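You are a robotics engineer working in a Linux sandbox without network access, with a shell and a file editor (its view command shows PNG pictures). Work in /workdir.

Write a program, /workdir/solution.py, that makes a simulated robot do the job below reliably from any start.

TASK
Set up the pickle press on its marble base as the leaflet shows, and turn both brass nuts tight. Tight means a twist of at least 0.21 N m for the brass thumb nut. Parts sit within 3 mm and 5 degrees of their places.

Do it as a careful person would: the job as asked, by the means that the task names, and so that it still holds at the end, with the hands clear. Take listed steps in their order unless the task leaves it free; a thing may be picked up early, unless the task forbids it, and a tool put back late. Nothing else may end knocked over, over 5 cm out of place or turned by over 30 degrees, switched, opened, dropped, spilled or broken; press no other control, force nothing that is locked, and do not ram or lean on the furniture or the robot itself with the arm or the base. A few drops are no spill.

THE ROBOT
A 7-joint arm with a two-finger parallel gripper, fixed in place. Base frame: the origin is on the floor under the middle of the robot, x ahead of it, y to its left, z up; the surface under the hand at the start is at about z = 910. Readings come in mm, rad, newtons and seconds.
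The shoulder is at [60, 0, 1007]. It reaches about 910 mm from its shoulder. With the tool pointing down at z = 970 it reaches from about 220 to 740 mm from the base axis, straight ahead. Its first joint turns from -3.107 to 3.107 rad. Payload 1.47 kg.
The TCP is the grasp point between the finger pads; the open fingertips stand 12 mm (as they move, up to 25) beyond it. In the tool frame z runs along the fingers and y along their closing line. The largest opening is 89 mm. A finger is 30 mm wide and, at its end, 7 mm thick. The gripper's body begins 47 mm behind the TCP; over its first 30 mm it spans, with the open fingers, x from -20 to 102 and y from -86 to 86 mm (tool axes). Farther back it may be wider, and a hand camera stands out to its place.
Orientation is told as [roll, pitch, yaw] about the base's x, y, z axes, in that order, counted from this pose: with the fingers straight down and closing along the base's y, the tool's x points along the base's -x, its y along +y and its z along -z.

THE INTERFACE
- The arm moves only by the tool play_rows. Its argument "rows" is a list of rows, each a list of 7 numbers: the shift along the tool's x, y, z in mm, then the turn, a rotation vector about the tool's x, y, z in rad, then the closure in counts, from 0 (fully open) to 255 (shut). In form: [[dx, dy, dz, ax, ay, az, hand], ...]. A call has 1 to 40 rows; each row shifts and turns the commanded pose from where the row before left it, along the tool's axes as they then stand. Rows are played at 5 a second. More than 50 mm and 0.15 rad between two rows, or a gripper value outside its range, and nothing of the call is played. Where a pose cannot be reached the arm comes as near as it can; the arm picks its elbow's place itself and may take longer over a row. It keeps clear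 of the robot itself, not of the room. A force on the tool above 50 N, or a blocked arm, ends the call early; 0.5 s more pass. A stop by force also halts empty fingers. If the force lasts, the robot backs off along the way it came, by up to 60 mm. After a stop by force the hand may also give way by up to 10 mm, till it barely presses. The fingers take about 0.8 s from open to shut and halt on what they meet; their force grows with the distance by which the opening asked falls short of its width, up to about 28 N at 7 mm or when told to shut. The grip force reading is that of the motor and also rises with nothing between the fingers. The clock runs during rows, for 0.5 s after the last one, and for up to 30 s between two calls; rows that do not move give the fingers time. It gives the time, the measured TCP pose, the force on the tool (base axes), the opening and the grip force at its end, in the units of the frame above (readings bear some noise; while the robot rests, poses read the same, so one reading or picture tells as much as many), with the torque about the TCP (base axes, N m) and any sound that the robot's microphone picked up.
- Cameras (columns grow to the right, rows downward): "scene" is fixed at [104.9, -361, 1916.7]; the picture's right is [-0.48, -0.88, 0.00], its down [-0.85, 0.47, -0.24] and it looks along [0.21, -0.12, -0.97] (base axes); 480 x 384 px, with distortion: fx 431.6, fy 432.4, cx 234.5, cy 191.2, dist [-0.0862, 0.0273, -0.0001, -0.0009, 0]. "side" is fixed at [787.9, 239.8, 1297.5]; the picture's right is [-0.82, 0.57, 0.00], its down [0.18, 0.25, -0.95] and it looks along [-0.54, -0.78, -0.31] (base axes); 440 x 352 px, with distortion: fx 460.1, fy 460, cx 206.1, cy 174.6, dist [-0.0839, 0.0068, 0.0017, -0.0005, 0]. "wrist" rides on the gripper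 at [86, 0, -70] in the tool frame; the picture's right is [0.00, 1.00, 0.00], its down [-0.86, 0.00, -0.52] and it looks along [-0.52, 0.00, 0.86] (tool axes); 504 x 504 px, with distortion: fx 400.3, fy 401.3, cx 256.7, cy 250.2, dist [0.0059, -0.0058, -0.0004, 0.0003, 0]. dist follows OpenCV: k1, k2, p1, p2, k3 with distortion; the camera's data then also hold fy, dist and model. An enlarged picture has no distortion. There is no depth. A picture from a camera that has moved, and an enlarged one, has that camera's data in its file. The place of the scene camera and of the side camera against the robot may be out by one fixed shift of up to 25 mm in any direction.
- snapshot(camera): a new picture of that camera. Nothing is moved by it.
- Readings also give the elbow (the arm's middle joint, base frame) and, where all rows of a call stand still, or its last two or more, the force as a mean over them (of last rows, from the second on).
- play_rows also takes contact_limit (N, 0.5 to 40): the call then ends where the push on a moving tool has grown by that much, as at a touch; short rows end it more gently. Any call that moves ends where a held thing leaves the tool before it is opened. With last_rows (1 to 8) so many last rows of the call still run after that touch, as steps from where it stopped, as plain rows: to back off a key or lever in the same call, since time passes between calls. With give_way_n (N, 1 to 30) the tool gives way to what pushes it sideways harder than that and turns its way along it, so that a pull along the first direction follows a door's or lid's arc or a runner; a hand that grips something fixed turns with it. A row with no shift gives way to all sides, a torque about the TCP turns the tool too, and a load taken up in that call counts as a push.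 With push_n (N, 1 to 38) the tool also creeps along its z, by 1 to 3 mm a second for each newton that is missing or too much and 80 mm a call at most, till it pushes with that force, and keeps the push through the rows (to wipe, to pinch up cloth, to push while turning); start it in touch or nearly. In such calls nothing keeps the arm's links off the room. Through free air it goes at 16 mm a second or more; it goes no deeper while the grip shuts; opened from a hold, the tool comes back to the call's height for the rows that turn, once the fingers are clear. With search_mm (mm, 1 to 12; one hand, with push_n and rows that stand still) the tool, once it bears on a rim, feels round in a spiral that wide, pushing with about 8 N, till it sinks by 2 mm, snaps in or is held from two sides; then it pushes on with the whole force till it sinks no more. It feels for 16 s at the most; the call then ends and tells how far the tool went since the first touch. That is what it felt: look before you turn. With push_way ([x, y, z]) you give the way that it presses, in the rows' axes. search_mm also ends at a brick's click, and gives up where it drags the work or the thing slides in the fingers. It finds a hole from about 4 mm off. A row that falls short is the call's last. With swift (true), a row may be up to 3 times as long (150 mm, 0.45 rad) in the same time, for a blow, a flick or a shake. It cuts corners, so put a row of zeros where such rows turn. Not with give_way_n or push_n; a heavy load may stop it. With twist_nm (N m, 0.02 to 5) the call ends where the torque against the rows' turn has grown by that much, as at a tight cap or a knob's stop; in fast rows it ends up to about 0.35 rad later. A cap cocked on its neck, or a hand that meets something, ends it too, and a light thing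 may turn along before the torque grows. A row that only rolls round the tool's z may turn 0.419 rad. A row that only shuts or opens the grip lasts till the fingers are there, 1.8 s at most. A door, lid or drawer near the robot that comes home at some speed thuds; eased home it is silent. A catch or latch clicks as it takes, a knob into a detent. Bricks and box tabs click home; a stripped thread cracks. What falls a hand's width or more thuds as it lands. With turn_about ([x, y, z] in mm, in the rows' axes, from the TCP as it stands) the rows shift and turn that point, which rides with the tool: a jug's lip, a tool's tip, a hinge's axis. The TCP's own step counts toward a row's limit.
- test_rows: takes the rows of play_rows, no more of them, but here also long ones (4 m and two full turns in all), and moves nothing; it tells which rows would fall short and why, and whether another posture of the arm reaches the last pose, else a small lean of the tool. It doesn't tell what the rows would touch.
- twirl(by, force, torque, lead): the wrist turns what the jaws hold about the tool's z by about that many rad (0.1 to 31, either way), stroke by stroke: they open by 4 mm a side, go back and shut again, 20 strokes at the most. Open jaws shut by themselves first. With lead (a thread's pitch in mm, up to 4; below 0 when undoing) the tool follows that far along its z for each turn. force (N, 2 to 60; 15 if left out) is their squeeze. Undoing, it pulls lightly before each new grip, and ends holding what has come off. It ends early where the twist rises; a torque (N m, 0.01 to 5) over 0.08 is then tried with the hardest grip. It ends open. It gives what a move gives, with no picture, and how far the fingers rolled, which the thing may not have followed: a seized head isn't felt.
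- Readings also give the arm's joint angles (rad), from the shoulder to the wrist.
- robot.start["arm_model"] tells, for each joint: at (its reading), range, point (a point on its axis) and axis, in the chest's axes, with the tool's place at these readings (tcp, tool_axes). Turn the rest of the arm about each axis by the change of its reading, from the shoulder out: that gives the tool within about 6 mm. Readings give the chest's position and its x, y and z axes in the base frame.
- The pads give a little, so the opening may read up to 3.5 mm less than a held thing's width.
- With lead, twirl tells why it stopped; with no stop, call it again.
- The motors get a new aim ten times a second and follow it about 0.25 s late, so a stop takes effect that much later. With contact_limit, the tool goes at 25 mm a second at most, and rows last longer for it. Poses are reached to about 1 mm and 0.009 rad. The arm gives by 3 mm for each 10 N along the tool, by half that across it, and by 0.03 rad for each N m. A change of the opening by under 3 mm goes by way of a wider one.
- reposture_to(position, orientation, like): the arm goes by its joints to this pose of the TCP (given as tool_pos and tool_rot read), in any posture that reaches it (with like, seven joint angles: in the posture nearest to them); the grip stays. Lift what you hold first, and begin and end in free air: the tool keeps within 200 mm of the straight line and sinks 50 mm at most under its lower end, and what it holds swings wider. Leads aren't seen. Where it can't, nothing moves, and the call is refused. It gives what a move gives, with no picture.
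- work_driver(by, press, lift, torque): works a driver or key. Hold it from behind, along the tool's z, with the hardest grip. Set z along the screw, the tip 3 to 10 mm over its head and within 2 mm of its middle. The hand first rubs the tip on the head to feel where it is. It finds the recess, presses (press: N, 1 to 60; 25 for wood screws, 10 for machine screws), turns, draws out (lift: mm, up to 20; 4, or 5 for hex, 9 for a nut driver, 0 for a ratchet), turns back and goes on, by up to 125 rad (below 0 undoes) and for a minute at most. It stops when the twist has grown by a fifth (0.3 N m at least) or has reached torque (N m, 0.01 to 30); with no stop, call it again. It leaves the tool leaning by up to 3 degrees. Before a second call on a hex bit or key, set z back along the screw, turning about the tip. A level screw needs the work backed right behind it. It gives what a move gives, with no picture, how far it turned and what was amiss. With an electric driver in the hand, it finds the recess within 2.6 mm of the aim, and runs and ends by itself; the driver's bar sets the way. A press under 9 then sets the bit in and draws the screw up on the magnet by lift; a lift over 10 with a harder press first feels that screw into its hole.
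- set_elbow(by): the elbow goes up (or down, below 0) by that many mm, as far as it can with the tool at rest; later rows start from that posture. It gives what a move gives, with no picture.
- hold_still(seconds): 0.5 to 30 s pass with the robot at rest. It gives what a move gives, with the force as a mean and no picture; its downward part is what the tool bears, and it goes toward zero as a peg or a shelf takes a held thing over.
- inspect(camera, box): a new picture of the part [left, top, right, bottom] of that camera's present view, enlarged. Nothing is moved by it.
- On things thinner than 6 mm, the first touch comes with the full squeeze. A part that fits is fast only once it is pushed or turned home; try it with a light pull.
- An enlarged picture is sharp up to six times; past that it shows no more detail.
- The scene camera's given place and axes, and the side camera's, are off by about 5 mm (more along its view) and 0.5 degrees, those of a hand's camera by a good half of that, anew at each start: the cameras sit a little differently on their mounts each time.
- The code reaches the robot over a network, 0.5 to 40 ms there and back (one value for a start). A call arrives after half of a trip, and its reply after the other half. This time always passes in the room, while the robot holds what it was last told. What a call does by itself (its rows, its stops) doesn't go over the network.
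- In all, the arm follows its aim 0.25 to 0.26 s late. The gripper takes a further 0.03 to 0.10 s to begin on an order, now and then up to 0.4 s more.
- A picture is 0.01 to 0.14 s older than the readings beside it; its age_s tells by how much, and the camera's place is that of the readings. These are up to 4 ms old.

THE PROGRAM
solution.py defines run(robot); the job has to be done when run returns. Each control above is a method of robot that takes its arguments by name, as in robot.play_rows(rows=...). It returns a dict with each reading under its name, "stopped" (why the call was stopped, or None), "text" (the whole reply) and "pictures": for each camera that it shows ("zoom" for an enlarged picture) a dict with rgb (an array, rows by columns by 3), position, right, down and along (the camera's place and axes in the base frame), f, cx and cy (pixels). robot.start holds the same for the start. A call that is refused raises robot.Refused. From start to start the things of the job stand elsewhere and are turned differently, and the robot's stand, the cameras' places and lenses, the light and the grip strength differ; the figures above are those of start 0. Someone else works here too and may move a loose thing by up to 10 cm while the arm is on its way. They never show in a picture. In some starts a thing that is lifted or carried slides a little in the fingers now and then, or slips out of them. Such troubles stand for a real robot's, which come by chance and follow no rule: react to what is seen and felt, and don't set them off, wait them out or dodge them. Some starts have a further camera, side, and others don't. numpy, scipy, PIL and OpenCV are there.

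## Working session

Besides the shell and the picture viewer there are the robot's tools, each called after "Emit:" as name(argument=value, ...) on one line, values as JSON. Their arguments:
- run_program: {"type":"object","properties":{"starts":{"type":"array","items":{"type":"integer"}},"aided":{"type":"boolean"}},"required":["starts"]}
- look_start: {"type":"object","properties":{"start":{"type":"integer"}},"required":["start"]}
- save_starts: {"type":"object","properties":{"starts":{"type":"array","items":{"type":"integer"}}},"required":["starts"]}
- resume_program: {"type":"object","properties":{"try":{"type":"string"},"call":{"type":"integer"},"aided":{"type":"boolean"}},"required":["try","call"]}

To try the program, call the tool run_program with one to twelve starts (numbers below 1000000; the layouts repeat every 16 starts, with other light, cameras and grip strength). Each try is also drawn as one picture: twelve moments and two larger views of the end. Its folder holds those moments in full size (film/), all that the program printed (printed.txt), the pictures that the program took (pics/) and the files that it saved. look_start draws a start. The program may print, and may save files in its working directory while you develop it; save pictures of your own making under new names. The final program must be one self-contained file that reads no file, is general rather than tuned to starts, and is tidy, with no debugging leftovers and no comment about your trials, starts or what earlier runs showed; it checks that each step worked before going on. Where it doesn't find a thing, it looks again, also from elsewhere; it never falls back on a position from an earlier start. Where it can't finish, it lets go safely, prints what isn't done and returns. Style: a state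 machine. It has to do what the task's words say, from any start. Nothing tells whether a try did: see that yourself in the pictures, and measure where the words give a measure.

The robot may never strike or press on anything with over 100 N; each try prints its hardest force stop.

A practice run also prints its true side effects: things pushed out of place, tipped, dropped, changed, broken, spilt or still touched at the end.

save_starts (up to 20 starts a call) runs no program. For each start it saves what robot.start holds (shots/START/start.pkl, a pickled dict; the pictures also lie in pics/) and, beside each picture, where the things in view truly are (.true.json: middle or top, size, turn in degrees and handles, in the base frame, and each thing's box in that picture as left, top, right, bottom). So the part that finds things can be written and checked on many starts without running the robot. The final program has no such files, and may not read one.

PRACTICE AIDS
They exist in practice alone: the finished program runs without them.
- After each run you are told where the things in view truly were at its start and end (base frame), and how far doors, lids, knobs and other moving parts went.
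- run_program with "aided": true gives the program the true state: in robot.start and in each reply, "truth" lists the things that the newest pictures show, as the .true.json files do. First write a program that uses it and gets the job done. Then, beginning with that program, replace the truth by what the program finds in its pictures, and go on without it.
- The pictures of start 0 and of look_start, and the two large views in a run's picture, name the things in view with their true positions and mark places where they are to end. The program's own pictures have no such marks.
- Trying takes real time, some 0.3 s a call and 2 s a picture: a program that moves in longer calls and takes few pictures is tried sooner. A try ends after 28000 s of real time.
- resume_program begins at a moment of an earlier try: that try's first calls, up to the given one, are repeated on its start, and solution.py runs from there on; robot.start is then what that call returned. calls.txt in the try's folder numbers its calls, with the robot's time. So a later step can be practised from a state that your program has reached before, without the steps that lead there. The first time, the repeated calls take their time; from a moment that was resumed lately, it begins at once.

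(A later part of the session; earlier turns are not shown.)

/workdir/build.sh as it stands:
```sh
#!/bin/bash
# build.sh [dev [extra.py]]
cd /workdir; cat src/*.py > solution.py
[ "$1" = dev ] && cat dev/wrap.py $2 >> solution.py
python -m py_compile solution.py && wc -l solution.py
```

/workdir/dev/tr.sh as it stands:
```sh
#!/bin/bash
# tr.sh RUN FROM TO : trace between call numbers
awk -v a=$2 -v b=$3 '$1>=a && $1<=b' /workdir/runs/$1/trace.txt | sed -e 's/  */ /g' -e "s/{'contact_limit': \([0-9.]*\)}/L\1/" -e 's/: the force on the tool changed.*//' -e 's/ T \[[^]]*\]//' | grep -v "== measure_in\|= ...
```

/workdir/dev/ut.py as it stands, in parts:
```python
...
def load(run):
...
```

```bash
cd /workdir && ls runs/034_start105; head -30 runs/034_start105/calls.txt | cut -c1-200; ./build.sh dev
```

```text
calls.txt
film
film.png
pics
printed.txt
solution.py
1 2.3 s play_rows
2 4.1 s play_rows
3 4.9 s reposture_to
4 4.9 s snapshot
5 7.6 s play_rows
6 8.9 s play_rows
7 9.8 s reposture_to
8 9.8 s snapshot
9 11.2 s play_rows
10 11.9 s reposture_to
11 11.9 s snapshot
12 14.1 s play_rows
13 14.9 s reposture_to
14 14.9 s snapshot
15 16.5 s play_rows
16 18.1 s play_rows
17 20.2 s play_rows
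18 21.1 s reposture_to
19 21.1 s snapshot
20 23.9 s play_rows
21 26.0 s play_rows
22 27.6 s reposture_to
23 27.6 s snapshot
24 29.0 s play_rows
25 29.8 s reposture_to
26 29.8 s snapshot
27 32.0 s play_rows
28 32.8 s reposture_to
29 32.8 s snapshot
30 34.4 s play_rows
1792 solution.py
```

Emit:
run_program(starts=[105,102,107], aided=true)

```text
start 105: the program ran to its end; ended at 134 s after 130 calls; force stops 0; side effects: none; picture: runs/035_start105/film.png
truly, at the start (base frame, mm): press base middle [328.0, -390.0, 985.0], turned -39.0 degrees; drip dish middle [583.0, -307.0, 934.0], turned -136.0 degrees; cucumber basket middle [418.0, -254.0, 955.0], turned -160.0 degrees; wooden pressing plate middle [297.0, -606.0, 940.0], turned -133.0 degrees; green pressing block middle [255.0, -524.0, 942.0], turned -47.0 degrees; cross bar middle [182.0, -632.0, 939.0], turned -43.0 degrees; brass thumb nut middle [208.0, -485.0, 930.0], turned -133.0 degrees; brass thumb nut middle [165.0, -530.0, 930.0], turned -133.0 degrees; dish board middle [527.0, -289.0, 916.0], turned -136.0 degrees
truly, at the end (base frame, mm): press base middle [328.0, -390.0, 985.0], turned -39.0 degrees; drip dish middle [583.0, -307.0, 934.0], turned -136.0 degrees; cucumber basket middle [418.0, -254.0, 955.0], turned -160.0 degrees; wooden pressing plate middle [297.0, -606.0, 940.0], turned -133.0 degrees; green pressing block middle [255.0, -524.0, 942.0], turned -47.0 degrees; cross bar middle [182.0, -632.0, 939.0], turned -43.0 degrees; brass thumb nut middle [208.0, -485.0, 930.0], turned -133.0 degrees; brass thumb nut middle [165.0, -530.0, 930.0], turned -133.0 degrees; dish board middle [527.0, -289.0, 916.0], turned -136.0 degrees
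truly, parts that move: bowl cupboard drawer slides from 0 (shut) to 475 (open) mm: 0 at the start, 0 to 0 on the way, 0 at the end
marble base: the robot refused a move (it found no way there; nothing moved)
marble base: the robot refused a move (it found no way there; nothing moved)
marble base: the robot refused a move (it found no way there; nothing moved)
marble base: the robot refused a move (it found no way there; nothing moved)
marble base: the robot refused a move (it found no way there; nothing moved)
marble base: the robot refused a move (it found no way there; nothing moved)
marble base: the robot refused a move (it found no way there; nothing moved)
marble base: the robot refused a move (it found no way there; nothing moved)
Not done: drip dish, cucumber basket, pressing plate, pressing block, cross bar, thumb nut, thumb nut

start 102: the program ran to its end; ended at 652 s after 226 calls; force stops 0; side effects: none; picture: runs/035_start102/film.png
truly, at the start (base frame, mm): press base middle [474.0, 357.0, 985.0], turned 54.0 degrees; drip dish middle [348.0, 605.0, 934.0], turned -40.0 degrees; cucumber basket middle [248.0, 509.0, 955.0], turned -39.0 degrees; wooden pressing plate middle [651.0, 296.0, 940.0], turned -43.0 degrees; green pressing block middle [597.0, 230.0, 942.0], turned -43.0 degrees; cross bar middle [698.0, 141.0, 919.0], turned 46.0 degrees; brass thumb nut middle [641.0, 196.0, 930.0], turned -46.0 degrees; brass thumb nut middle [606.0, 149.0, 930.0], turned 130.0 degrees; dish board middle [336.0, 547.0, 916.0], turned -40.0 degrees; pickle press leaflet middle [615.0, 544.0, 1055.0], turned -45.0 degrees
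truly, at the end (base frame, mm): press base middle [473.0, 357.0, 985.0], turned 53.0 degrees; drip dish middle [473.0, 357.0, 946.0], turned -60.0 degrees; cucumber basket middle [474.0, 356.0, 972.0], turned -45.0 degrees; wooden pressing plate middle [474.0, 356.0, 1001.0], turned -50.0 degrees; green pressing block middle [474.0, 356.0, 1014.0], turned -50.0 degrees; cross bar middle [473.0, 356.0, 1044.0], turned 53.0 degrees; brass thumb nut middle [525.0, 426.0, 1061.0], turned -130.0 degrees; brass thumb nut middle [422.0, 288.0, 1061.0], turned 31.0 degrees; bar board middle [632.0, 223.0, 920.0], turned -43.0 degrees; pickle press leaflet middle [615.0, 544.0, 1055.0], turned -45.0 degrees; dish board middle [336.0, 547.0, 916.0], turned -40.0 degrees; blender plug middle [562.0, -53.0, 1060.0], turned -135.0 degrees; bowl cupboard drawer middle [484.0, 237.0, 786.0], slid to 0.0 (shut 0.0, open 475.0); blender cord middle [765.0, 153.0, 925.0]
truly, parts that move: bowl cupboard drawer slides from 0 (shut) to 475 (open) mm: 0 at the start, 0 to 0 on the way, 0 at the end; cancel button slides from 0 (shut) to 2 (open) mm: -0 at the start, -0 to -0 on the way, -0 at the end; browning dial turns from 0 (shut) to 250 (open) degrees: 0 at the start, 0 to 0 on the way, 0 at the end; toaster lever slides from 0 (shut) to 48 (open) mm: -0 at the start, -0 to -0 on the way, -0 at the end; blender speed dial turns from 0 (shut) to 120 (open) degrees: 0 at the start, 0 to 0 on the way, 0 at the end
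The press is set up and both nuts are tight.

start 107: the program ran to its end; ended at 680 s after 259 calls; force stops 0; side effects: none; picture: runs/035_start107/film.png
truly, at the start (base frame, mm): press base middle [318.0, -502.0, 985.0], turned -135.0 degrees; drip dish middle [523.0, -370.0, 934.0], turned -135.0 degrees; cucumber basket middle [446.0, -247.0, 955.0], turned -34.0 degrees; wooden pressing plate middle [212.0, -684.0, 940.0], turned -133.0 degrees; green pressing block middle [146.0, -630.0, 942.0], turned -133.0 degrees; cross bar middle [97.0, -711.0, 939.0], turned -43.0 degrees; brass thumb nut middle [122.0, -563.0, 930.0], turned -133.0 degrees; brass thumb nut middle [80.0, -609.0, 930.0], turned -133.0 degrees; dish board middle [467.0, -353.0, 916.0], turned -135.0 degrees; pickle press leaflet middle [474.0, -615.0, 1055.0], turned -135.0 degrees
truly, at the end (base frame, mm): press base middle [318.0, -502.0, 985.0], turned -135.0 degrees; drip dish middle [318.0, -502.0, 946.0], turned -135.0 degrees; cucumber basket middle [318.0, -501.0, 972.0], turned -35.0 degrees; wooden pressing plate middle [318.0, -502.0, 1001.0], turned -134.0 degrees; green pressing block middle [318.0, -502.0, 1014.0], turned -118.0 degrees; cross bar middle [318.0, -502.0, 1044.0], turned 45.0 degrees; brass thumb nut middle [379.0, -441.0, 1061.0], turned 117.0 degrees; brass thumb nut middle [257.0, -562.0, 1061.0], turned 130.0 degrees; pickle press leaflet middle [474.0, -615.0, 1055.0], turned -135.0 degrees; bar board middle [140.0, -665.0, 920.0], turned -133.0 degrees; wine glass middle [340.0, -860.0, 1032.0], turned -135.0 degrees; dish board middle [467.0, -353.0, 916.0], turned -135.0 degrees; blender cord middle [82.0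, -765.0, 925.0]; blender plug middle [-123.0, -562.0, 1060.0], turned 135.0 degrees; bowl cupboard drawer middle [166.0, -484.0, 786.0], slid to 0.0 (shut 0.0, open 475.0); nearly spent towel roll middle [542.0, -714.0, 932.0], turned -127.0 degrees
truly, parts that move: cancel button slides from 0 (shut) to 2 (open) mm: -0 at the start, -0 to -0 on the way, -0 at the end; browning dial turns from 0 (shut) to 250 (open) degrees: 0 at the start, 0 to 0 on the way, 0 at the end; bowl cupboard drawer slides from 0 (shut) to 475 (open) mm: 0 at the start, 0 to 0 on the way, 0 at the end; toaster lever slides from 0 (shut) to 48 (open) mm: -0 at the start, -0 to -0 on the way, -0 at the end; blender speed dial turns from 0 (shut) to 120 (open) degrees: 0 at the start, 0 to 0 on the way, 0 at the end
cross bar: it slipped out of the fingers
The press is set up and both nuts are tight.
```

```bash
cd /workdir && dev/tr.sh 035_start105 0 60 170 | grep -v "^ *[0-9]* [0-9.]* snap" | head -70; python - <<'E'
import pickle,numpy as np
L=pickle.load(open('runs/035_start105/log.pkl','rb'))['log']
n=0
for i,(nm,k,r) in enumerate(L):
    if isinstance(r,str) and n<2:
        n+=1; print(i,nm,k,r); print('   before',L[i-1][2]['text'])
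E
```

```text
 0 0.0 == survey marble base
 1 2.3 play_ 8 [247.9, -283.9, 1221.0] [0 0 0] F [0.1, -0.1, 0.6] w 88.8 
 2 4.1 play_ 6 [248.1, -283.6, 1220.7] [ 0 0 -36] F [0.0, -0.2, 0.2] w 88.8 
 3 4.9 repos [248.9, -282.6, 1220.2] [ 0 0 -36] F [0.1, 0.5, 0.0] w 88.8 
 4 4.9 find e0.81 c0.82 marble base [ 322.5 -387. 985. ] yaw 140.9 tilt 0.0 ERR [-5.5 3. -0. ] (yaw -39 tilt 0)
 5 7.7 play_ 2 [248.9, -282.7, 1220.0] [ 0 0 -36] F [0.02, -0.06, 0.04] w 88.8 
 6 9.1 play_ 4 [330.1, -302.8, 1182.8] [ 0 0 -28] F [0.0, -1.0, 1.0] w 88.8 
 7 9.9 repos [328.8, -302.4, 1182.0] [ 0 0 -28] F [-0.2, -0.1, 0.2] w 88.8 
 9 11.3 play_ 4 [409.7, -251.2, 1196.3] [ 0 8 -17] F [-0.3, -0.5, 0.0] w 88.8 
 10 12.0 repos [409.4, -251.4, 1196.2] [ 0 8 -17] F [0.4, -0.6, 0.4] w 88.8 
 12 14.2 play_ 8 [327.8, -281.3, 1142.0] [ 0 -15 14] F [0.0, -0.1, 0.6] w 88.8 
 13 15.0 repos [328.1, -281.3, 1141.9] [ 0 -15 14] F [-0.5, 0.5, -1.1] w 88.8 
 15 16.6 play_ 5 [260.0, -182.1, 1142.2] [ 0 -15 14] F [-0.1, 0.1, -0.2] w 88.8 
 16 16.6 REFUSED reposture_to it found no way there; nothing moved
 16 16.6 !! TROUBLE the robot refused a move (it found no way there; nothing moved)
 16 16.6 mount [ 86.1 -0.5 -69.8] planes [] cpu 2.0
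 16 16.6 == recover marble base
 16 16.6 == survey marble base
 17 18.2 play_ 5 [248.9, -283.3, 1221.1] [ 0 0 14] F [0.1, 0.6, 0.4] w 88.8 
 18 20.4 play_ 8 [249.2, -283.0, 1219.9] [ 0 0 -36] F [-0.8, -1.1, 0.1] w 88.8 
 19 21.1 repos [248.0, -283.2, 1220.1] [ 0 0 -36] F [0.1, 0.2, -0.3] w 88.8 
 20 21.1 find e0.81 c0.83 marble base [ 322.4 -387.2 985. ] yaw 140.8 tilt 0.0 ERR [-5.6 2.8 -0. ] (yaw -39 tilt 0)
 21 23.9 play_ 2 [248.2, -283.1, 1220.0] [ 0 0 -36] F [0.17, 0.08, 0.05] w 88.8 
 22 25.3 play_ 4 [330.3, -302.3, 1183.3] [ 0 0 -28] F [-0.4, -0.3, 0.8] w 88.8 
 23 26.1 repos [328.8, -303.3, 1182.1] [ 0 0 -28] F [-1.1, -0.1, 0.1] w 88.8 
 25 27.5 play_ 4 [409.5, -251.1, 1196.8] [ 0 8 -17] F [-0.3, 0.5, 0.6] w 88.8 
 26 28.3 repos [409.3, -251.3, 1196.7] [ 0 8 -17] F [0.7, -0.5, 0.8] w 88.8 
 28 30.5 play_ 8 [328.6, -281.7, 1142.1] [ 0 -15 14] F [0.0, -0.4, 0.3] w 88.8 
 29 31.3 repos [328.4, -281.3, 1142.1] [ 0 -15 14] F [-0.3, -0.1, 0.0] w 88.8 
 31 32.9 play_ 5 [260.6, -182.7, 1141.7] [ 0 -15 14] F [0.8, -0.8, 0.4] w 88.8 
 32 32.9 REFUSED reposture_to it found no way there; nothing moved
 32 32.9 !! TROUBLE the robot refused a move (it found no way there; nothing moved)
 32 32.9 mount [ 86.1 -0.5 -69.8] planes [] cpu 2.0
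 32 32.9 == recover marble base
 32 32.9 == survey marble base
 33 34.5 play_ 5 [249.2, -284.5, 1219.9] [ 0 0 14] F [0.6, -0.1, 0.4] w 88.8 
 34 36.6 play_ 8 [248.3, -283.1, 1220.1] [ 0 0 -36] F [-0.9, 0.1, 0.3] w 88.8 
 35 37.4 repos [248.3, -283.1, 1220.1] [ 0 0 -36] F [-0.3, 0.2, -0.1] w 88.8 
 36 37.4 find e0.81 c0.82 marble base [ 322.4 -386.7 985. ] yaw 140.9 tilt 0.0 ERR [-5.6 3.3 -0. ] (yaw -39 tilt 0)
 37 40.1 play_ 2 [248.3, -283.1, 1220.1] [ 0 0 -36] F [-0.26, 0.02, -0.01] w 88.8 
 38 41.5 play_ 4 [328.3, -302.7, 1182.8] [ 0 0 -28] F [0.7, -1.0, -0.3] w 88.8 
 39 42.3 repos [329.1, -302.0, 1182.9] [ 0 0 -28] F [-0.2, -0.9, -0.6] w 88.8 
 41 43.7 play_ 4 [410.6, -250.5, 1196.2] [ 0 8 -17] F [-0.4, 0.5, 0.2] w 88.8 
 42 44.4 repos [409.4, -250.7, 1196.6] [ 0 8 -17] F [0.2, -0.2, 0.2] w 88.8 
 44 46.6 play_ 8 [328.8, -281.7, 1141.6] [ 0 -15 14] F [-0.4, -0.4, 0.3] w 88.8 
 45 47.4 repos [328.5, -281.5, 1141.5] [ 0 -15 14] F [0.2, 0.1, 0.1] w 88.8 
 47 49.0 play_ 5 [261.1, -182.4, 1142.1] [ 0 -15 14] F [-0.3, -0.2, -0.5] w 88.8 
 48 49.0 REFUSED reposture_to it found no way there; nothing moved
 48 49.0 !! TROUBLE the robot refused a move (it found no way there; nothing moved)
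 48 49.0 mount [ 86.1 -0.5 -69.8] planes [] cpu 1.9
 48 49.0 == recover marble base
 48 49.0 == survey marble base
 49 50.6 play_ 5 [248.4, -284.1, 1219.4] [ 0 0 14] F [0.3, 0.1, 0.4] w 88.8 
 50 52.8 play_ 8 [248.8, -282.3, 1219.6] [ 0 0 -36] F [0.2, 0.3, 0.1] w 88.8 
 51 53.5 repos [248.8, -282.4, 1219.6] [ 0 0 -36] F [0.0, 0.3, 0.2] w 88.8 
 52 53.5 find e0.81 c0.82 marble base [ 322.1 -387.1 985. ] yaw 140.9 tilt 0.0 ERR [-5.9 2.9 -0. ] (yaw -39 tilt 0)
 53 56.2 play_ 2 [248.8, -282.4, 1219.6] [ 0 0 -36] F [0.52, -0.08, 0.17] w 88.8 
 54 57.5 play_ 4 [328.8, -303.6, 1183.1] [ 0 0 -28] F [0.1, 0.5, -1.2] w 88.8 
 55 58.4 repos [328.3, -302.2, 1182.5] [ 0 0 -28] F [-0.2, -0.1, -0.1] w 88.8 
 57 59.8 play_ 4 [409.2, -251.5, 1196.8] [ 0 8 -17] F [-0.4, -1.0, 0.2] w 88.8 
 58 60.5 repos [409.2, -251.5, 1196.8] [ 0 8 -17] F [0.1, 0.0, 0.6] w 88.8 
 60 62.7 play_ 8 [328.4, -281.6, 1142.1] [ 0 -15 14] F [0.1, -0.1, 0.2] w 88.8 
16 reposture_to {'position': [261.0619102251301, -182.21055023600013, 1141.8528544327578], 'orientation': [0.0, -0.2617993877991496, 0.24698089829837944], 'like': [-1.45, -0.806, 0.255, 2.192, 0.45, 1.709, 1.695]} it found no way there; nothing moved
   before time_s: 16.6
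tool_pos: [260.0, -182.1, 1142.2]
tool_rot: [0.0, -0.262, 0.246]
wrist_force: [-0.1, 0.1, -0.2]
wrist_torque: [0.01, 0.0, 0.02]
width: 88.8
gripper_force: 0.0
joint angles: [-1.45, -0.806, 0.255, 2.192, 0.45, 1.709, 1.695]
elbow: [52.5, 179.8, 1246.6]
joints allow a turn about the tool's z of: [2.269, 0.0]
chest position: [0.1, -0.1, 1007.1]
chest axes: [[1.0, 0.0, 0.0], [0.0, 1.0, 0.0], [0.0, 0.0, 1.0]]
32 reposture_to {'position': [261.0214297265493, -182.3496687656601, 1141.8528544327578], 'orientation': [0.0, -0.2617993877991496, 0.2465577633544842], 'like': [-1.452, -0.805, 0.258, 2.192, 0.45, 1.705, 1.695]} it found no way there; nothing moved
   before time_s: 32.9
tool_pos: [260.6, -182.7, 1141.7]
tool_rot: [-0.002, -0.262, 0.246]
wrist_force: [0.8, -0.8, 0.4]
wrist_torque: [0.02, 0.02, -0.06]
width: 88.8
gripper_force: 0.0
joint angles: [-1.452, -0.805, 0.258, 2.192, 0.45, 1.705, 1.695]
elbow: [55.7, 175.3, 1247.7]
joints allow a turn about the tool's z of: [2.269, 0.0]
chest position: [0.1, -0.1, 1007.1]
chest axes: [[1.0, 0.0, 0.0], [0.0, 1.0, 0.0], [0.0, 0.0, 1.0]]
```

View /workdir/runs/034_start102/film.png

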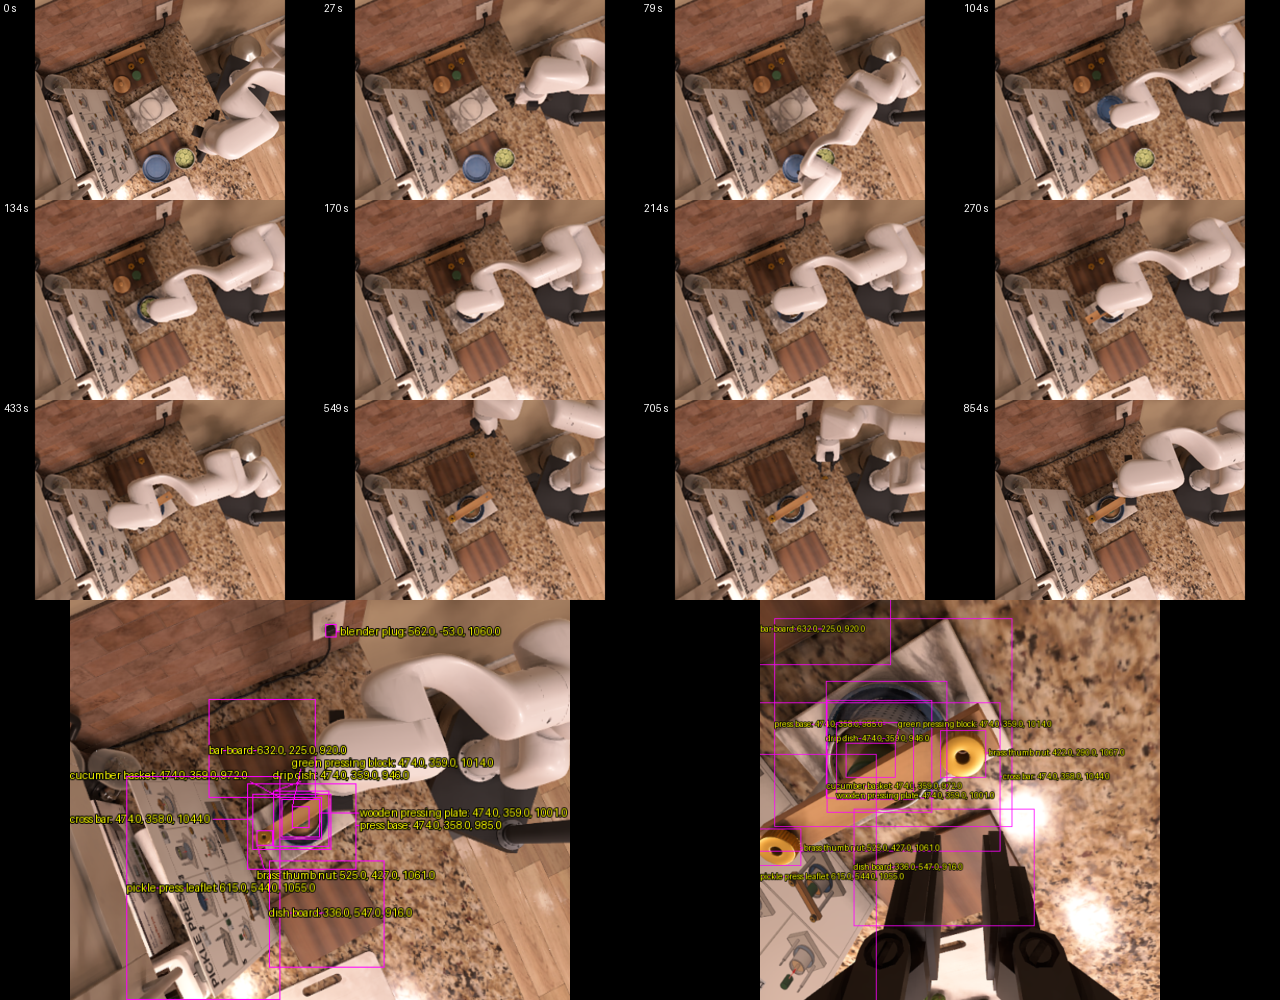

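```bash
cd /workdir && awk '$2>490' runs/034_start102/calls.txt | awk '{printf "%s:%s:%s ", $1,int($2),substr($4,1,4)} END{print ""}' | fold -w 200; ls runs/034_start102/pics | grep png | tail -62 | tr '\n' ' '; cat runs/034_start102/pics/$(ls runs/034_start102/pics | grep json | tail -1)
```

```text
210:490:play 211:492:play 212:492:repo 213:492:snap 214:495:play 215:496:repo 216:496:snap 217:506:play 218:511:play 219:513:play 220:514:repo 221:514:insp 222:516:play 223:516:repo 224:519:play 225:5
20:play 226:521:play 227:522:play 228:524:play 229:525:play 230:528:play 231:530:play 232:531:repo 233:531:snap 234:532:repo 235:532:snap 236:548:play 237:551:play 238:553:play 239:554:repo 240:554:in
sp 241:556:play 242:557:repo 243:559:play 244:560:play 245:561:play 246:562:play 247:564:play 248:566:play 249:568:play 250:571:play 251:572:repo 252:572:snap 253:573:repo 254:573:snap 255:589:play 25
6:591:play 257:594:play 258:594:repo 259:594:insp 260:596:play 261:597:repo 262:599:play 263:601:play 264:602:play 265:603:play 266:605:play 267:606:play 268:609:play 269:611:play 270:612:repo 271:612
:snap 272:613:repo 273:613:snap 274:629:play 275:631:play 276:633:play 277:634:repo 278:634:insp 279:636:play 280:637:repo 281:639:play 282:640:play 283:641:play 284:642:play 285:645:play 286:646:play
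 287:648:play 288:651:play 289:652:repo 290:652:snap 291:653:repo 292:653:snap 293:669:play 294:671:play 295:674:play 296:675:repo 297:675:insp 298:676:play 299:677:repo 300:680:play 301:681:play 302:
681:insp 303:683:play 304:684:play 305:686:play 306:689:play 307:691:play 308:692:repo 309:693:play 310:694:repo 311:697:play 312:698:play 313:699:play 314:702:play 315:702:insp 316:705:play 317:706:p
lay 318:709:play 319:710:repo 320:710:insp 321:712:play 322:713:repo 323:715:play 324:715:insp 325:717:play 326:719:play 327:720:play 328:722:hold 329:724:play 330:726:play 331:727:play 332:731:play 3
33:732:play 334:733:repo 335:733:snap 336:736:play 337:737:repo 338:737:snap 339:761:play 340:764:play 341:766:play 342:767:repo 343:767:insp 344:769:play 345:770:repo 346:772:play 347:772:insp 348:77
4:play 349:776:play 350:777:play 351:779:play 352:781:play 353:782:repo 354:783:play 355:784:repo 356:787:play 357:789:play 358:791:play 359:791:insp 360:794:play 361:795:play 362:798:play 363:799:rep
o 364:799:insp 365:801:play 366:802:repo 367:804:play 368:804:insp 369:807:play 370:808:play 371:810:play 372:812:play 373:814:play 374:815:repo 375:816:play 376:817:repo 377:820:play 378:821:play 379
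:823:play 380:825:play 381:825:insp 382:827:play 383:829:play 384:829:repo 385:829:insp 386:831:play 387:832:repo 388:834:play 389:834:insp 390:836:play 391:838:play 392:840:play 393:842:play 394:843:
repo 395:843:insp 396:845:snap 397:847:play 398:848:play 399:849:repo 400:850:play 401:851:play 402:854:play 
114_zoom.png 115_wrist.png 120_zoom.png 124_zoom.png 125_wrist.png 130_zoom.png 134_zoom.png 141_zoom.png 142_wrist.png 148_zoom.png 151_zoom.png 152_wrist.png 157_zoom.png 164_zoom.png 165_wrist.png 171_wrist.png 175_wrist.png 182_wrist.png 183_wrist.png 188_wrist.png 191_wrist.png 192_wrist.png 197_zoom.png 201_zoom.png 208_zoom.png 209_wrist.png 214_zoom.png 227_zoom.png 228_wrist.png 232_zoom.png 236_zoom.png 247_wrist.png 250_wrist.png 256_zoom.png 268_wrist.png 270_wrist.png 276_zoom.png 288_wrist.png 290_wrist.png 296_zoom.png 308_wrist.png 310_wrist.png 316_zoom.png 328_wrist.png 330_wrist.png 336_zoom.png 341_zoom.png 354_zoom.png 360_zoom.png 364_zoom.png 375_wrist.png 378_wrist.png 384_zoom.png 388_zoom.png 400_zoom.png 405_zoom.png 410_zoom.png 423_zoom.png 427_zoom.png 431_zoom.png 437_zoom.png 438_wrist.png {"position": [457.8, 208.1, 1176.1], "right": [-0.9153, -0.4028, -0.0053], "down": [-0.3479, 0.7837, 0.5146], "along": [-0.2032, 0.4728, -0.8575], "f": 400.3, "cx": 256.7, "cy": 250.2, "fy": 401.3, "dist": [0.0059, -0.0058, -0.0004, 0.0003, 0], "model": "radial", "age_s": 0.042}
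```

```bash
cd /workdir && wc -l src/*.py && cat src/c_motion.py
```

```text
  225 src/a_geom.py
  434 src/b_vision.py
  295 src/c_motion.py
  137 src/d_grasp.py
  641 src/e_job.py
 1732 total

# ---------------------------------------------------------------- poses, reach and free space

CAMERA = np.array([86., 0., -70.])
CAMERA_AXES = np.array([[0., 1., 0.], [-0.856, 0., -0.517], [-0.517, 0., 0.856]]).T
EASY_REACH, FULL_REACH = 641., 647.
STEEP = rad(35)                  # from this pitch on, the fingers must point across the arm's line


def bearing(p):
    return np.arctan2(p[..., 1], p[..., 0] - SHOULDER[0])


def to_frames(poses):
    poses = np.asarray(poses, float)
    T = np.zeros(poses.shape[:-1] + (4, 4))
    T[..., :3, :3] = Rotation.from_euler('xyz', poses[..., 3:]).as_matrix() @ TOOL_DOWN
    T[..., :3, 3], T[..., 3, 3] = poses[..., :3], 1
    return T


def to_pose(T, near_yaw=None):
    """The pose of a hand frame, with the yaw inside the wrist's range or nearest to near_yaw."""
    pose = np.r_[T[:3, 3], Rotation.from_matrix(T[:3, :3] @ TOOL_DOWN).as_euler('xyz')]
    near_yaw = bearing(pose) + np.pi if near_yaw is None else near_yaw
    pose[5] = near_yaw + (pose[5] - near_yaw + np.pi) % (2 * np.pi) - np.pi
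    return pose


def raised(pose, by):
    return pose + [0, 0, by, 0, 0, 0]


def stretch(poses):
    """The distance from the shoulder to the arm's wrist centre."""
    T = to_frames(poses)
    z = T[..., :3, 2]
    wrist = T[..., :3, 3] - 246.8 * z - SHOULDER
    return np.linalg.norm(wrist - 76 * unit(wrist - z * (wrist * z).sum(-1, keepdims=True)), axis=-1)


def reachable(poses, reach=EASY_REACH, spare=0.):
    """Which poses the arm can take. spare narrows the range of steep ones by so many degrees and twice as many mm."""
    poses = np.asarray(poses)
    twist = np.abs(poses[..., 5] - bearing(poses) - np.pi)
    out = np.linalg.norm(poses[..., :2] - SHOULDER[:2], axis=-1)
    across = (np.abs(twist - np.pi / 2) < rad(30 - spare)) & (out > 280 + 2 * spare)
    return ((stretch(poses) < reach) & (twist < rad(168)) & (np.hypot(poses[..., 0], poses[..., 1]) > 260)
            & ((poses[..., 4] < STEEP) | across))


def line(start, end, step):
    """Poses from start to end; a turn counts as the way that a point 100 mm out goes."""
    length = np.linalg.norm((end - start) * [1, 1, 1, 100, 100, 100])
    return np.linspace(start, end, int(np.ceil(length / step)) + 1)


def farthest(start, end, reach=EASY_REACH):
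    """The pose up to which the arm gets on the straight way from start to end."""
    way = line(start, end, 2)
    return way[max(np.cumprod(reachable(way, reach)).sum() - 1, 0)]


def within_reach(pose):
    """The nearest pose along the line from the shoulder that the arm reaches with ease."""
    out = np.r_[unit(pose[:2] - SHOULDER[:2]), 0, 0, 0, 0]
    for shift in sorted(range(-400, 200, 10), key=abs):
        if reachable(pose + shift * out, EASY_REACH - 3):
            return pose + shift * out
    raise Trouble('that place is out of reach')


@lru_cache(maxsize=None)
def hand_points(opening):
    solids = hand_solids(opening)
    return np.vstack([s.surface(16) for s in solids[:6]] + [s.surface(6) for s in solids[6:]])


CELL, CELLS = 2., 680


def map_cells(middle):
    """The centres of the cells into which the counter around middle is divided."""
    xs = CELL * (np.arange(CELLS) - CELLS // 2)
    return grid(middle[0] + xs, middle[1] + xs, [COUNTER]).reshape(CELLS, CELLS, 3)


class Room:
    """The height of everything on the counter, from known parts and walls, and where the counter is bare."""

    def __init__(self, middle, planes, bare, parts):
        cells = map_cells(middle)
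        self.corner, height = cells[0, 0, :2], cells[..., 2].copy()
        for normal, offset in planes:
            height = np.maximum(height, np.minimum((offset - cells[..., :2] @ normal[:2]) / max(normal[2], 1e-3), 2000))
        for part in parts:
            points = apply(part.T, part.kind.surface(2))
            np.maximum.at(height, self.cells(points), points[:, 2])
        self.maps, self.bare = {0: np.float32(height)}, bare & (height == COUNTER)

    def covered(self, points):
        """The share of these points that are lower than a board's top where the counter is not known to be bare."""
        low = points[points[:, 2] < COUNTER + 14]
        return 1 - self.bare[self.cells(low)].mean() if len(low) else 0.

    def cells(self, points):
        at = np.clip(((points[..., :2] - self.corner) / CELL + 0.5).astype(int), 0, CELLS - 1)
        return at[..., 0], at[..., 1]

    def gaps(self, poses, body, margin):
        """How far a body (points in the tool frame) is above all that lies within margin of it, at each pose."""
        if margin not in self.maps:
            size = 2 * round(margin / CELL) + 1
            self.maps[margin] = cv2.dilate(self.maps[0], cv2.getStructuringElement(cv2.MORPH_ELLIPSE, (size, size)))
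        T = to_frames(np.atleast_2d(poses))
        points = body @ T[:, :3, :3].transpose(0, 2, 1) + T[:, None, :3, 3]
        return (points[..., 2] - self.maps[margin][self.cells(points)]).min(1)

    def clearance(self, poses, body):
        """The widest of some margins with which the body is free at all of these poses; 0 if it is not free."""
        widest = 0
        for margin in (2, 6, 12):
            if self.gaps(poses, body, margin).min() < 0.5:
                break
            widest = margin
        return widest

    def lowest(self, poses, body, floor, margin=12, above=20):
        """The lowest height of the TCP at which the body may travel through each pose."""
        poses = np.atleast_2d(poses)
        hanging = (to_frames(poses)[:, 2, :3] @ body.T).min(1)
        return np.maximum(poses[:, 2] + above - self.gaps(poses, body, margin), floor - hanging)

    def route(self, start, goal, body, floor):
        """The shortest free way by at most one waypoint, as legs of poses."""
        ring = [r * np.array([np.cos(a), np.sin(a)]) for r in np.arange(300, 661, 60)
                for a in (bearing(start) + bearing(goal)) / 2 + rad(np.arange(-40, 41, 8))]
        vias = [(start + goal) / 2] + [np.r_[SHOULDER[:2] + p, start[2], start[3:] + share * (goal - start)[3:]]
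                                       for p in ring for share in (0, 0.5, 1)]
        scale = np.array([1, 1, 0, 100, 100, 100])
        lengths = [np.linalg.norm((v - start) * scale) + np.linalg.norm((goal - v) * scale) for v in vias]
        best, best_cost = None, np.inf
        for i in np.argsort(lengths, kind='stable'):
            if lengths[i] + 1 >= best_cost:
                break
            first = line(start, vias[i], 10)
            poses = np.vstack([first, line(vias[i], goal, 10)[1:]])
            way = np.r_[0, np.cumsum(np.linalg.norm(np.diff(poses, axis=0) * scale, axis=1))]
            need = self.lowest(poses, body, floor)
            ends = np.minimum(way, way[-1] - way) < 22
            need[ends] = self.lowest(poses[ends], body, floor, margin=2)
            need[[0, -1]] = np.maximum(need[[0, -1]], [start[2], goal[2]])
            need = np.minimum(np.maximum.accumulate(need), np.maximum.accumulate(need[::-1])[::-1])
            poses[:, 2] = (need - np.abs(way[:, None] - way)).max(1)
            cost = lengths[i] + 3 * (poses[:, 2].max() - max(start[2], goal[2]))
            if cost < best_cost and (reachable(poses) | ends & (stretch(poses) < FULL_REACH + 1)).all():
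                best, best_cost = [poses[:1], poses[:len(first)], poses[len(first) - 1:], goal[None]], cost
        if best is None:
            raise Trouble('no free way leads there')
        return best


# ---------------------------------------------------------------- the robot

class Lost(Trouble):
    """The held part has left the fingers."""


class Blocked(Trouble):
    """The hand got no further with a part, which is still where it was."""


class Arm:
    """The robot's controls, in terms of poses."""

    def __init__(self, robot):
        self.robot, self.reading = robot, robot.start
        self.aim = self.pose
        self.closure, self.holding = 0, False
        self.mount = invert(self.T) @ told_frame(robot.start['pictures']['wrist'])    # the camera in the tool frame
        self.counter = None                                                           # the counter's colour in it

    @property
    def pose(self):
        pose = np.r_[self.reading['tool_pos'], self.reading['tool_rot']]
        joints = self.reading['joint angles']
        return to_pose(to_frames(pose), np.pi + joints[0] + joints[2] - joints[6])

    @property
    def T(self):
        return to_frames(self.pose)

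    @property
    def opening(self):
        return float(np.clip(self.reading['width'], 0, FULL_OPENING))

    def call(self, control, **arguments):
        try:
            self.reading = getattr(self.robot, control)(**arguments)
        except self.robot.Refused as refusal:
            raise Trouble(f'the robot refused a move ({refusal})') from None
        stopped = self.reading['stopped'] or ''
        if self.holding and (self.opening < 1.5 or 'left the tool' in stopped):
            self.aim, self.holding = self.pose, False
            raise Lost('it slipped out of the fingers')
        return stopped

    def play(self, poses, **options):
        """Goes through the poses, a row each. Tells why the call was stopped, if it was."""
        for first in range(0, len(poses), 40):
            chunk = np.vstack([self.aim, poses[first:first + 40]])
            T = to_frames(chunk)
            rows = [[*map(float, s[:3, 3]), *map(float, Rotation.from_matrix(s[:3, :3]).as_rotvec()), self.closure]
                    for s in invert(T[:-1]) @ T[1:]]
            stopped = self.call('play_rows', rows=rows, **options)
            self.aim = chunk[-1]
            if stopped or 'push_n' in options:
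                self.aim = self.pose
                if "on the row's line" in stopped:
                    passed = np.linspace(chunk[:-1], chunk[1:], 12).reshape(-1, 6)
                    self.aim = passed[np.linalg.norm((passed - self.pose) * [1, 1, 1, 100, 100, 100], axis=1).argmin()]
                return stopped
            if np.linalg.norm((self.pose - self.aim) * [1, 1, 1, 200, 200, 200]) > 16:
                self.aim = self.pose
                raise Trouble('the arm fell short of a pose')
        return ''

    def follow(self, legs, step=35):
        """Goes along legs of poses through free air, pausing at the corners."""
        poses, last = [], self.aim
        for leg in legs:
            leg = np.vstack([last, leg])
            moves = np.diff(leg, axis=0)
            rows = np.maximum(np.linalg.norm(moves[:, :3], axis=1) / step, np.abs(moves[:, 3:]).sum(1) / 0.145)
            rows, last = np.r_[0, np.cumsum(rows + 1e-9)], leg[-1]
            if rows[-1] > 0.01:
                at = span(0, rows[-1], 1)[1:]
                poses += [*np.stack([np.interp(at, rows, column) for column in leg.T], 1), last]
        if poses and self.play(np.array(poses)):
            raise Trouble('the hand met something on its way')

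    def move(self, goal, step=15):
        self.follow([goal[None]], step)

    def settle(self, pose=None):
        """Brings the hand exactly to a pose nearby, and makes that the origin of later rows."""
        pose = self.aim if pose is None else pose
        turn = [float((a + np.pi) % (2 * np.pi) - np.pi) for a in pose[3:]]
        stopped = self.call('reposture_to', position=[float(c) for c in pose[:3]], orientation=turn,
                            like=[float(q) for q in self.reading['joint angles']])
        self.aim = self.pose if stopped else pose
        if stopped:
            raise Trouble('the hand met something on its way')

    def feel(self, goal, limit=3., step=4.):
        """Moves slowly towards goal. Tells whether a touch has stopped it."""
        return bool(self.play(np.vstack([line(self.aim, goal, step)[1:-1], goal]), contact_limit=limit))

    def set_opening(self, opening):
        self.closure, self.holding = round(255 * (1 - opening / FULL_OPENING)), False
        self.play(np.array([self.aim] * 2))

    def picture(self, points=None):
        """A picture from the hand's camera; with points, an enlarged one around them."""
        if points is not None:
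            whole = View(self.robot.start['pictures']['wrist'], self.T @ self.mount)
            uv, size = whole.project(points), min(whole.rgb.shape[:2])
            low, high = np.clip(uv.min(0), 0, size), np.clip(uv.max(0), 0, size)
            side = max((high - low).max(), size / 5)
            if side < 0.85 * size:
                corner = np.clip((low + high - side) / 2, 0, size - side)
                box = [int(c) for c in (*corner, *(corner + side))]
                return self.robot.inspect(camera='wrist', box=box)['pictures']['zoom']
        return self.robot.snapshot(camera='wrist')['pictures']['wrist']

    def shot(self, points=None):
        """A picture, and the hand (solids, frame) as it was then."""
        return self.picture(points), (hand_solids(self.opening), self.T)

    def view(self, shot):
        picture, hand = shot
        return View(picture, hand[1] @ self.mount, self.counter, hand)

    def look(self, points=None):
        return self.view(self.shot(points))


def viewpoint(target, yaw, lean, distance):
    """The pose from which the hand's camera looks at a target, at the nearest yaw that the wrist allows."""
    pose = np.r_[target, 0, -lean, yaw]
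    for _ in range(4):
        pose[5] = np.clip(pose[5], bearing(pose) + rad(16), bearing(pose) + rad(344))
        pose[:3] += target - apply(to_frames(pose), CAMERA + distance * CAMERA_AXES[:, 2])
    return pose
```

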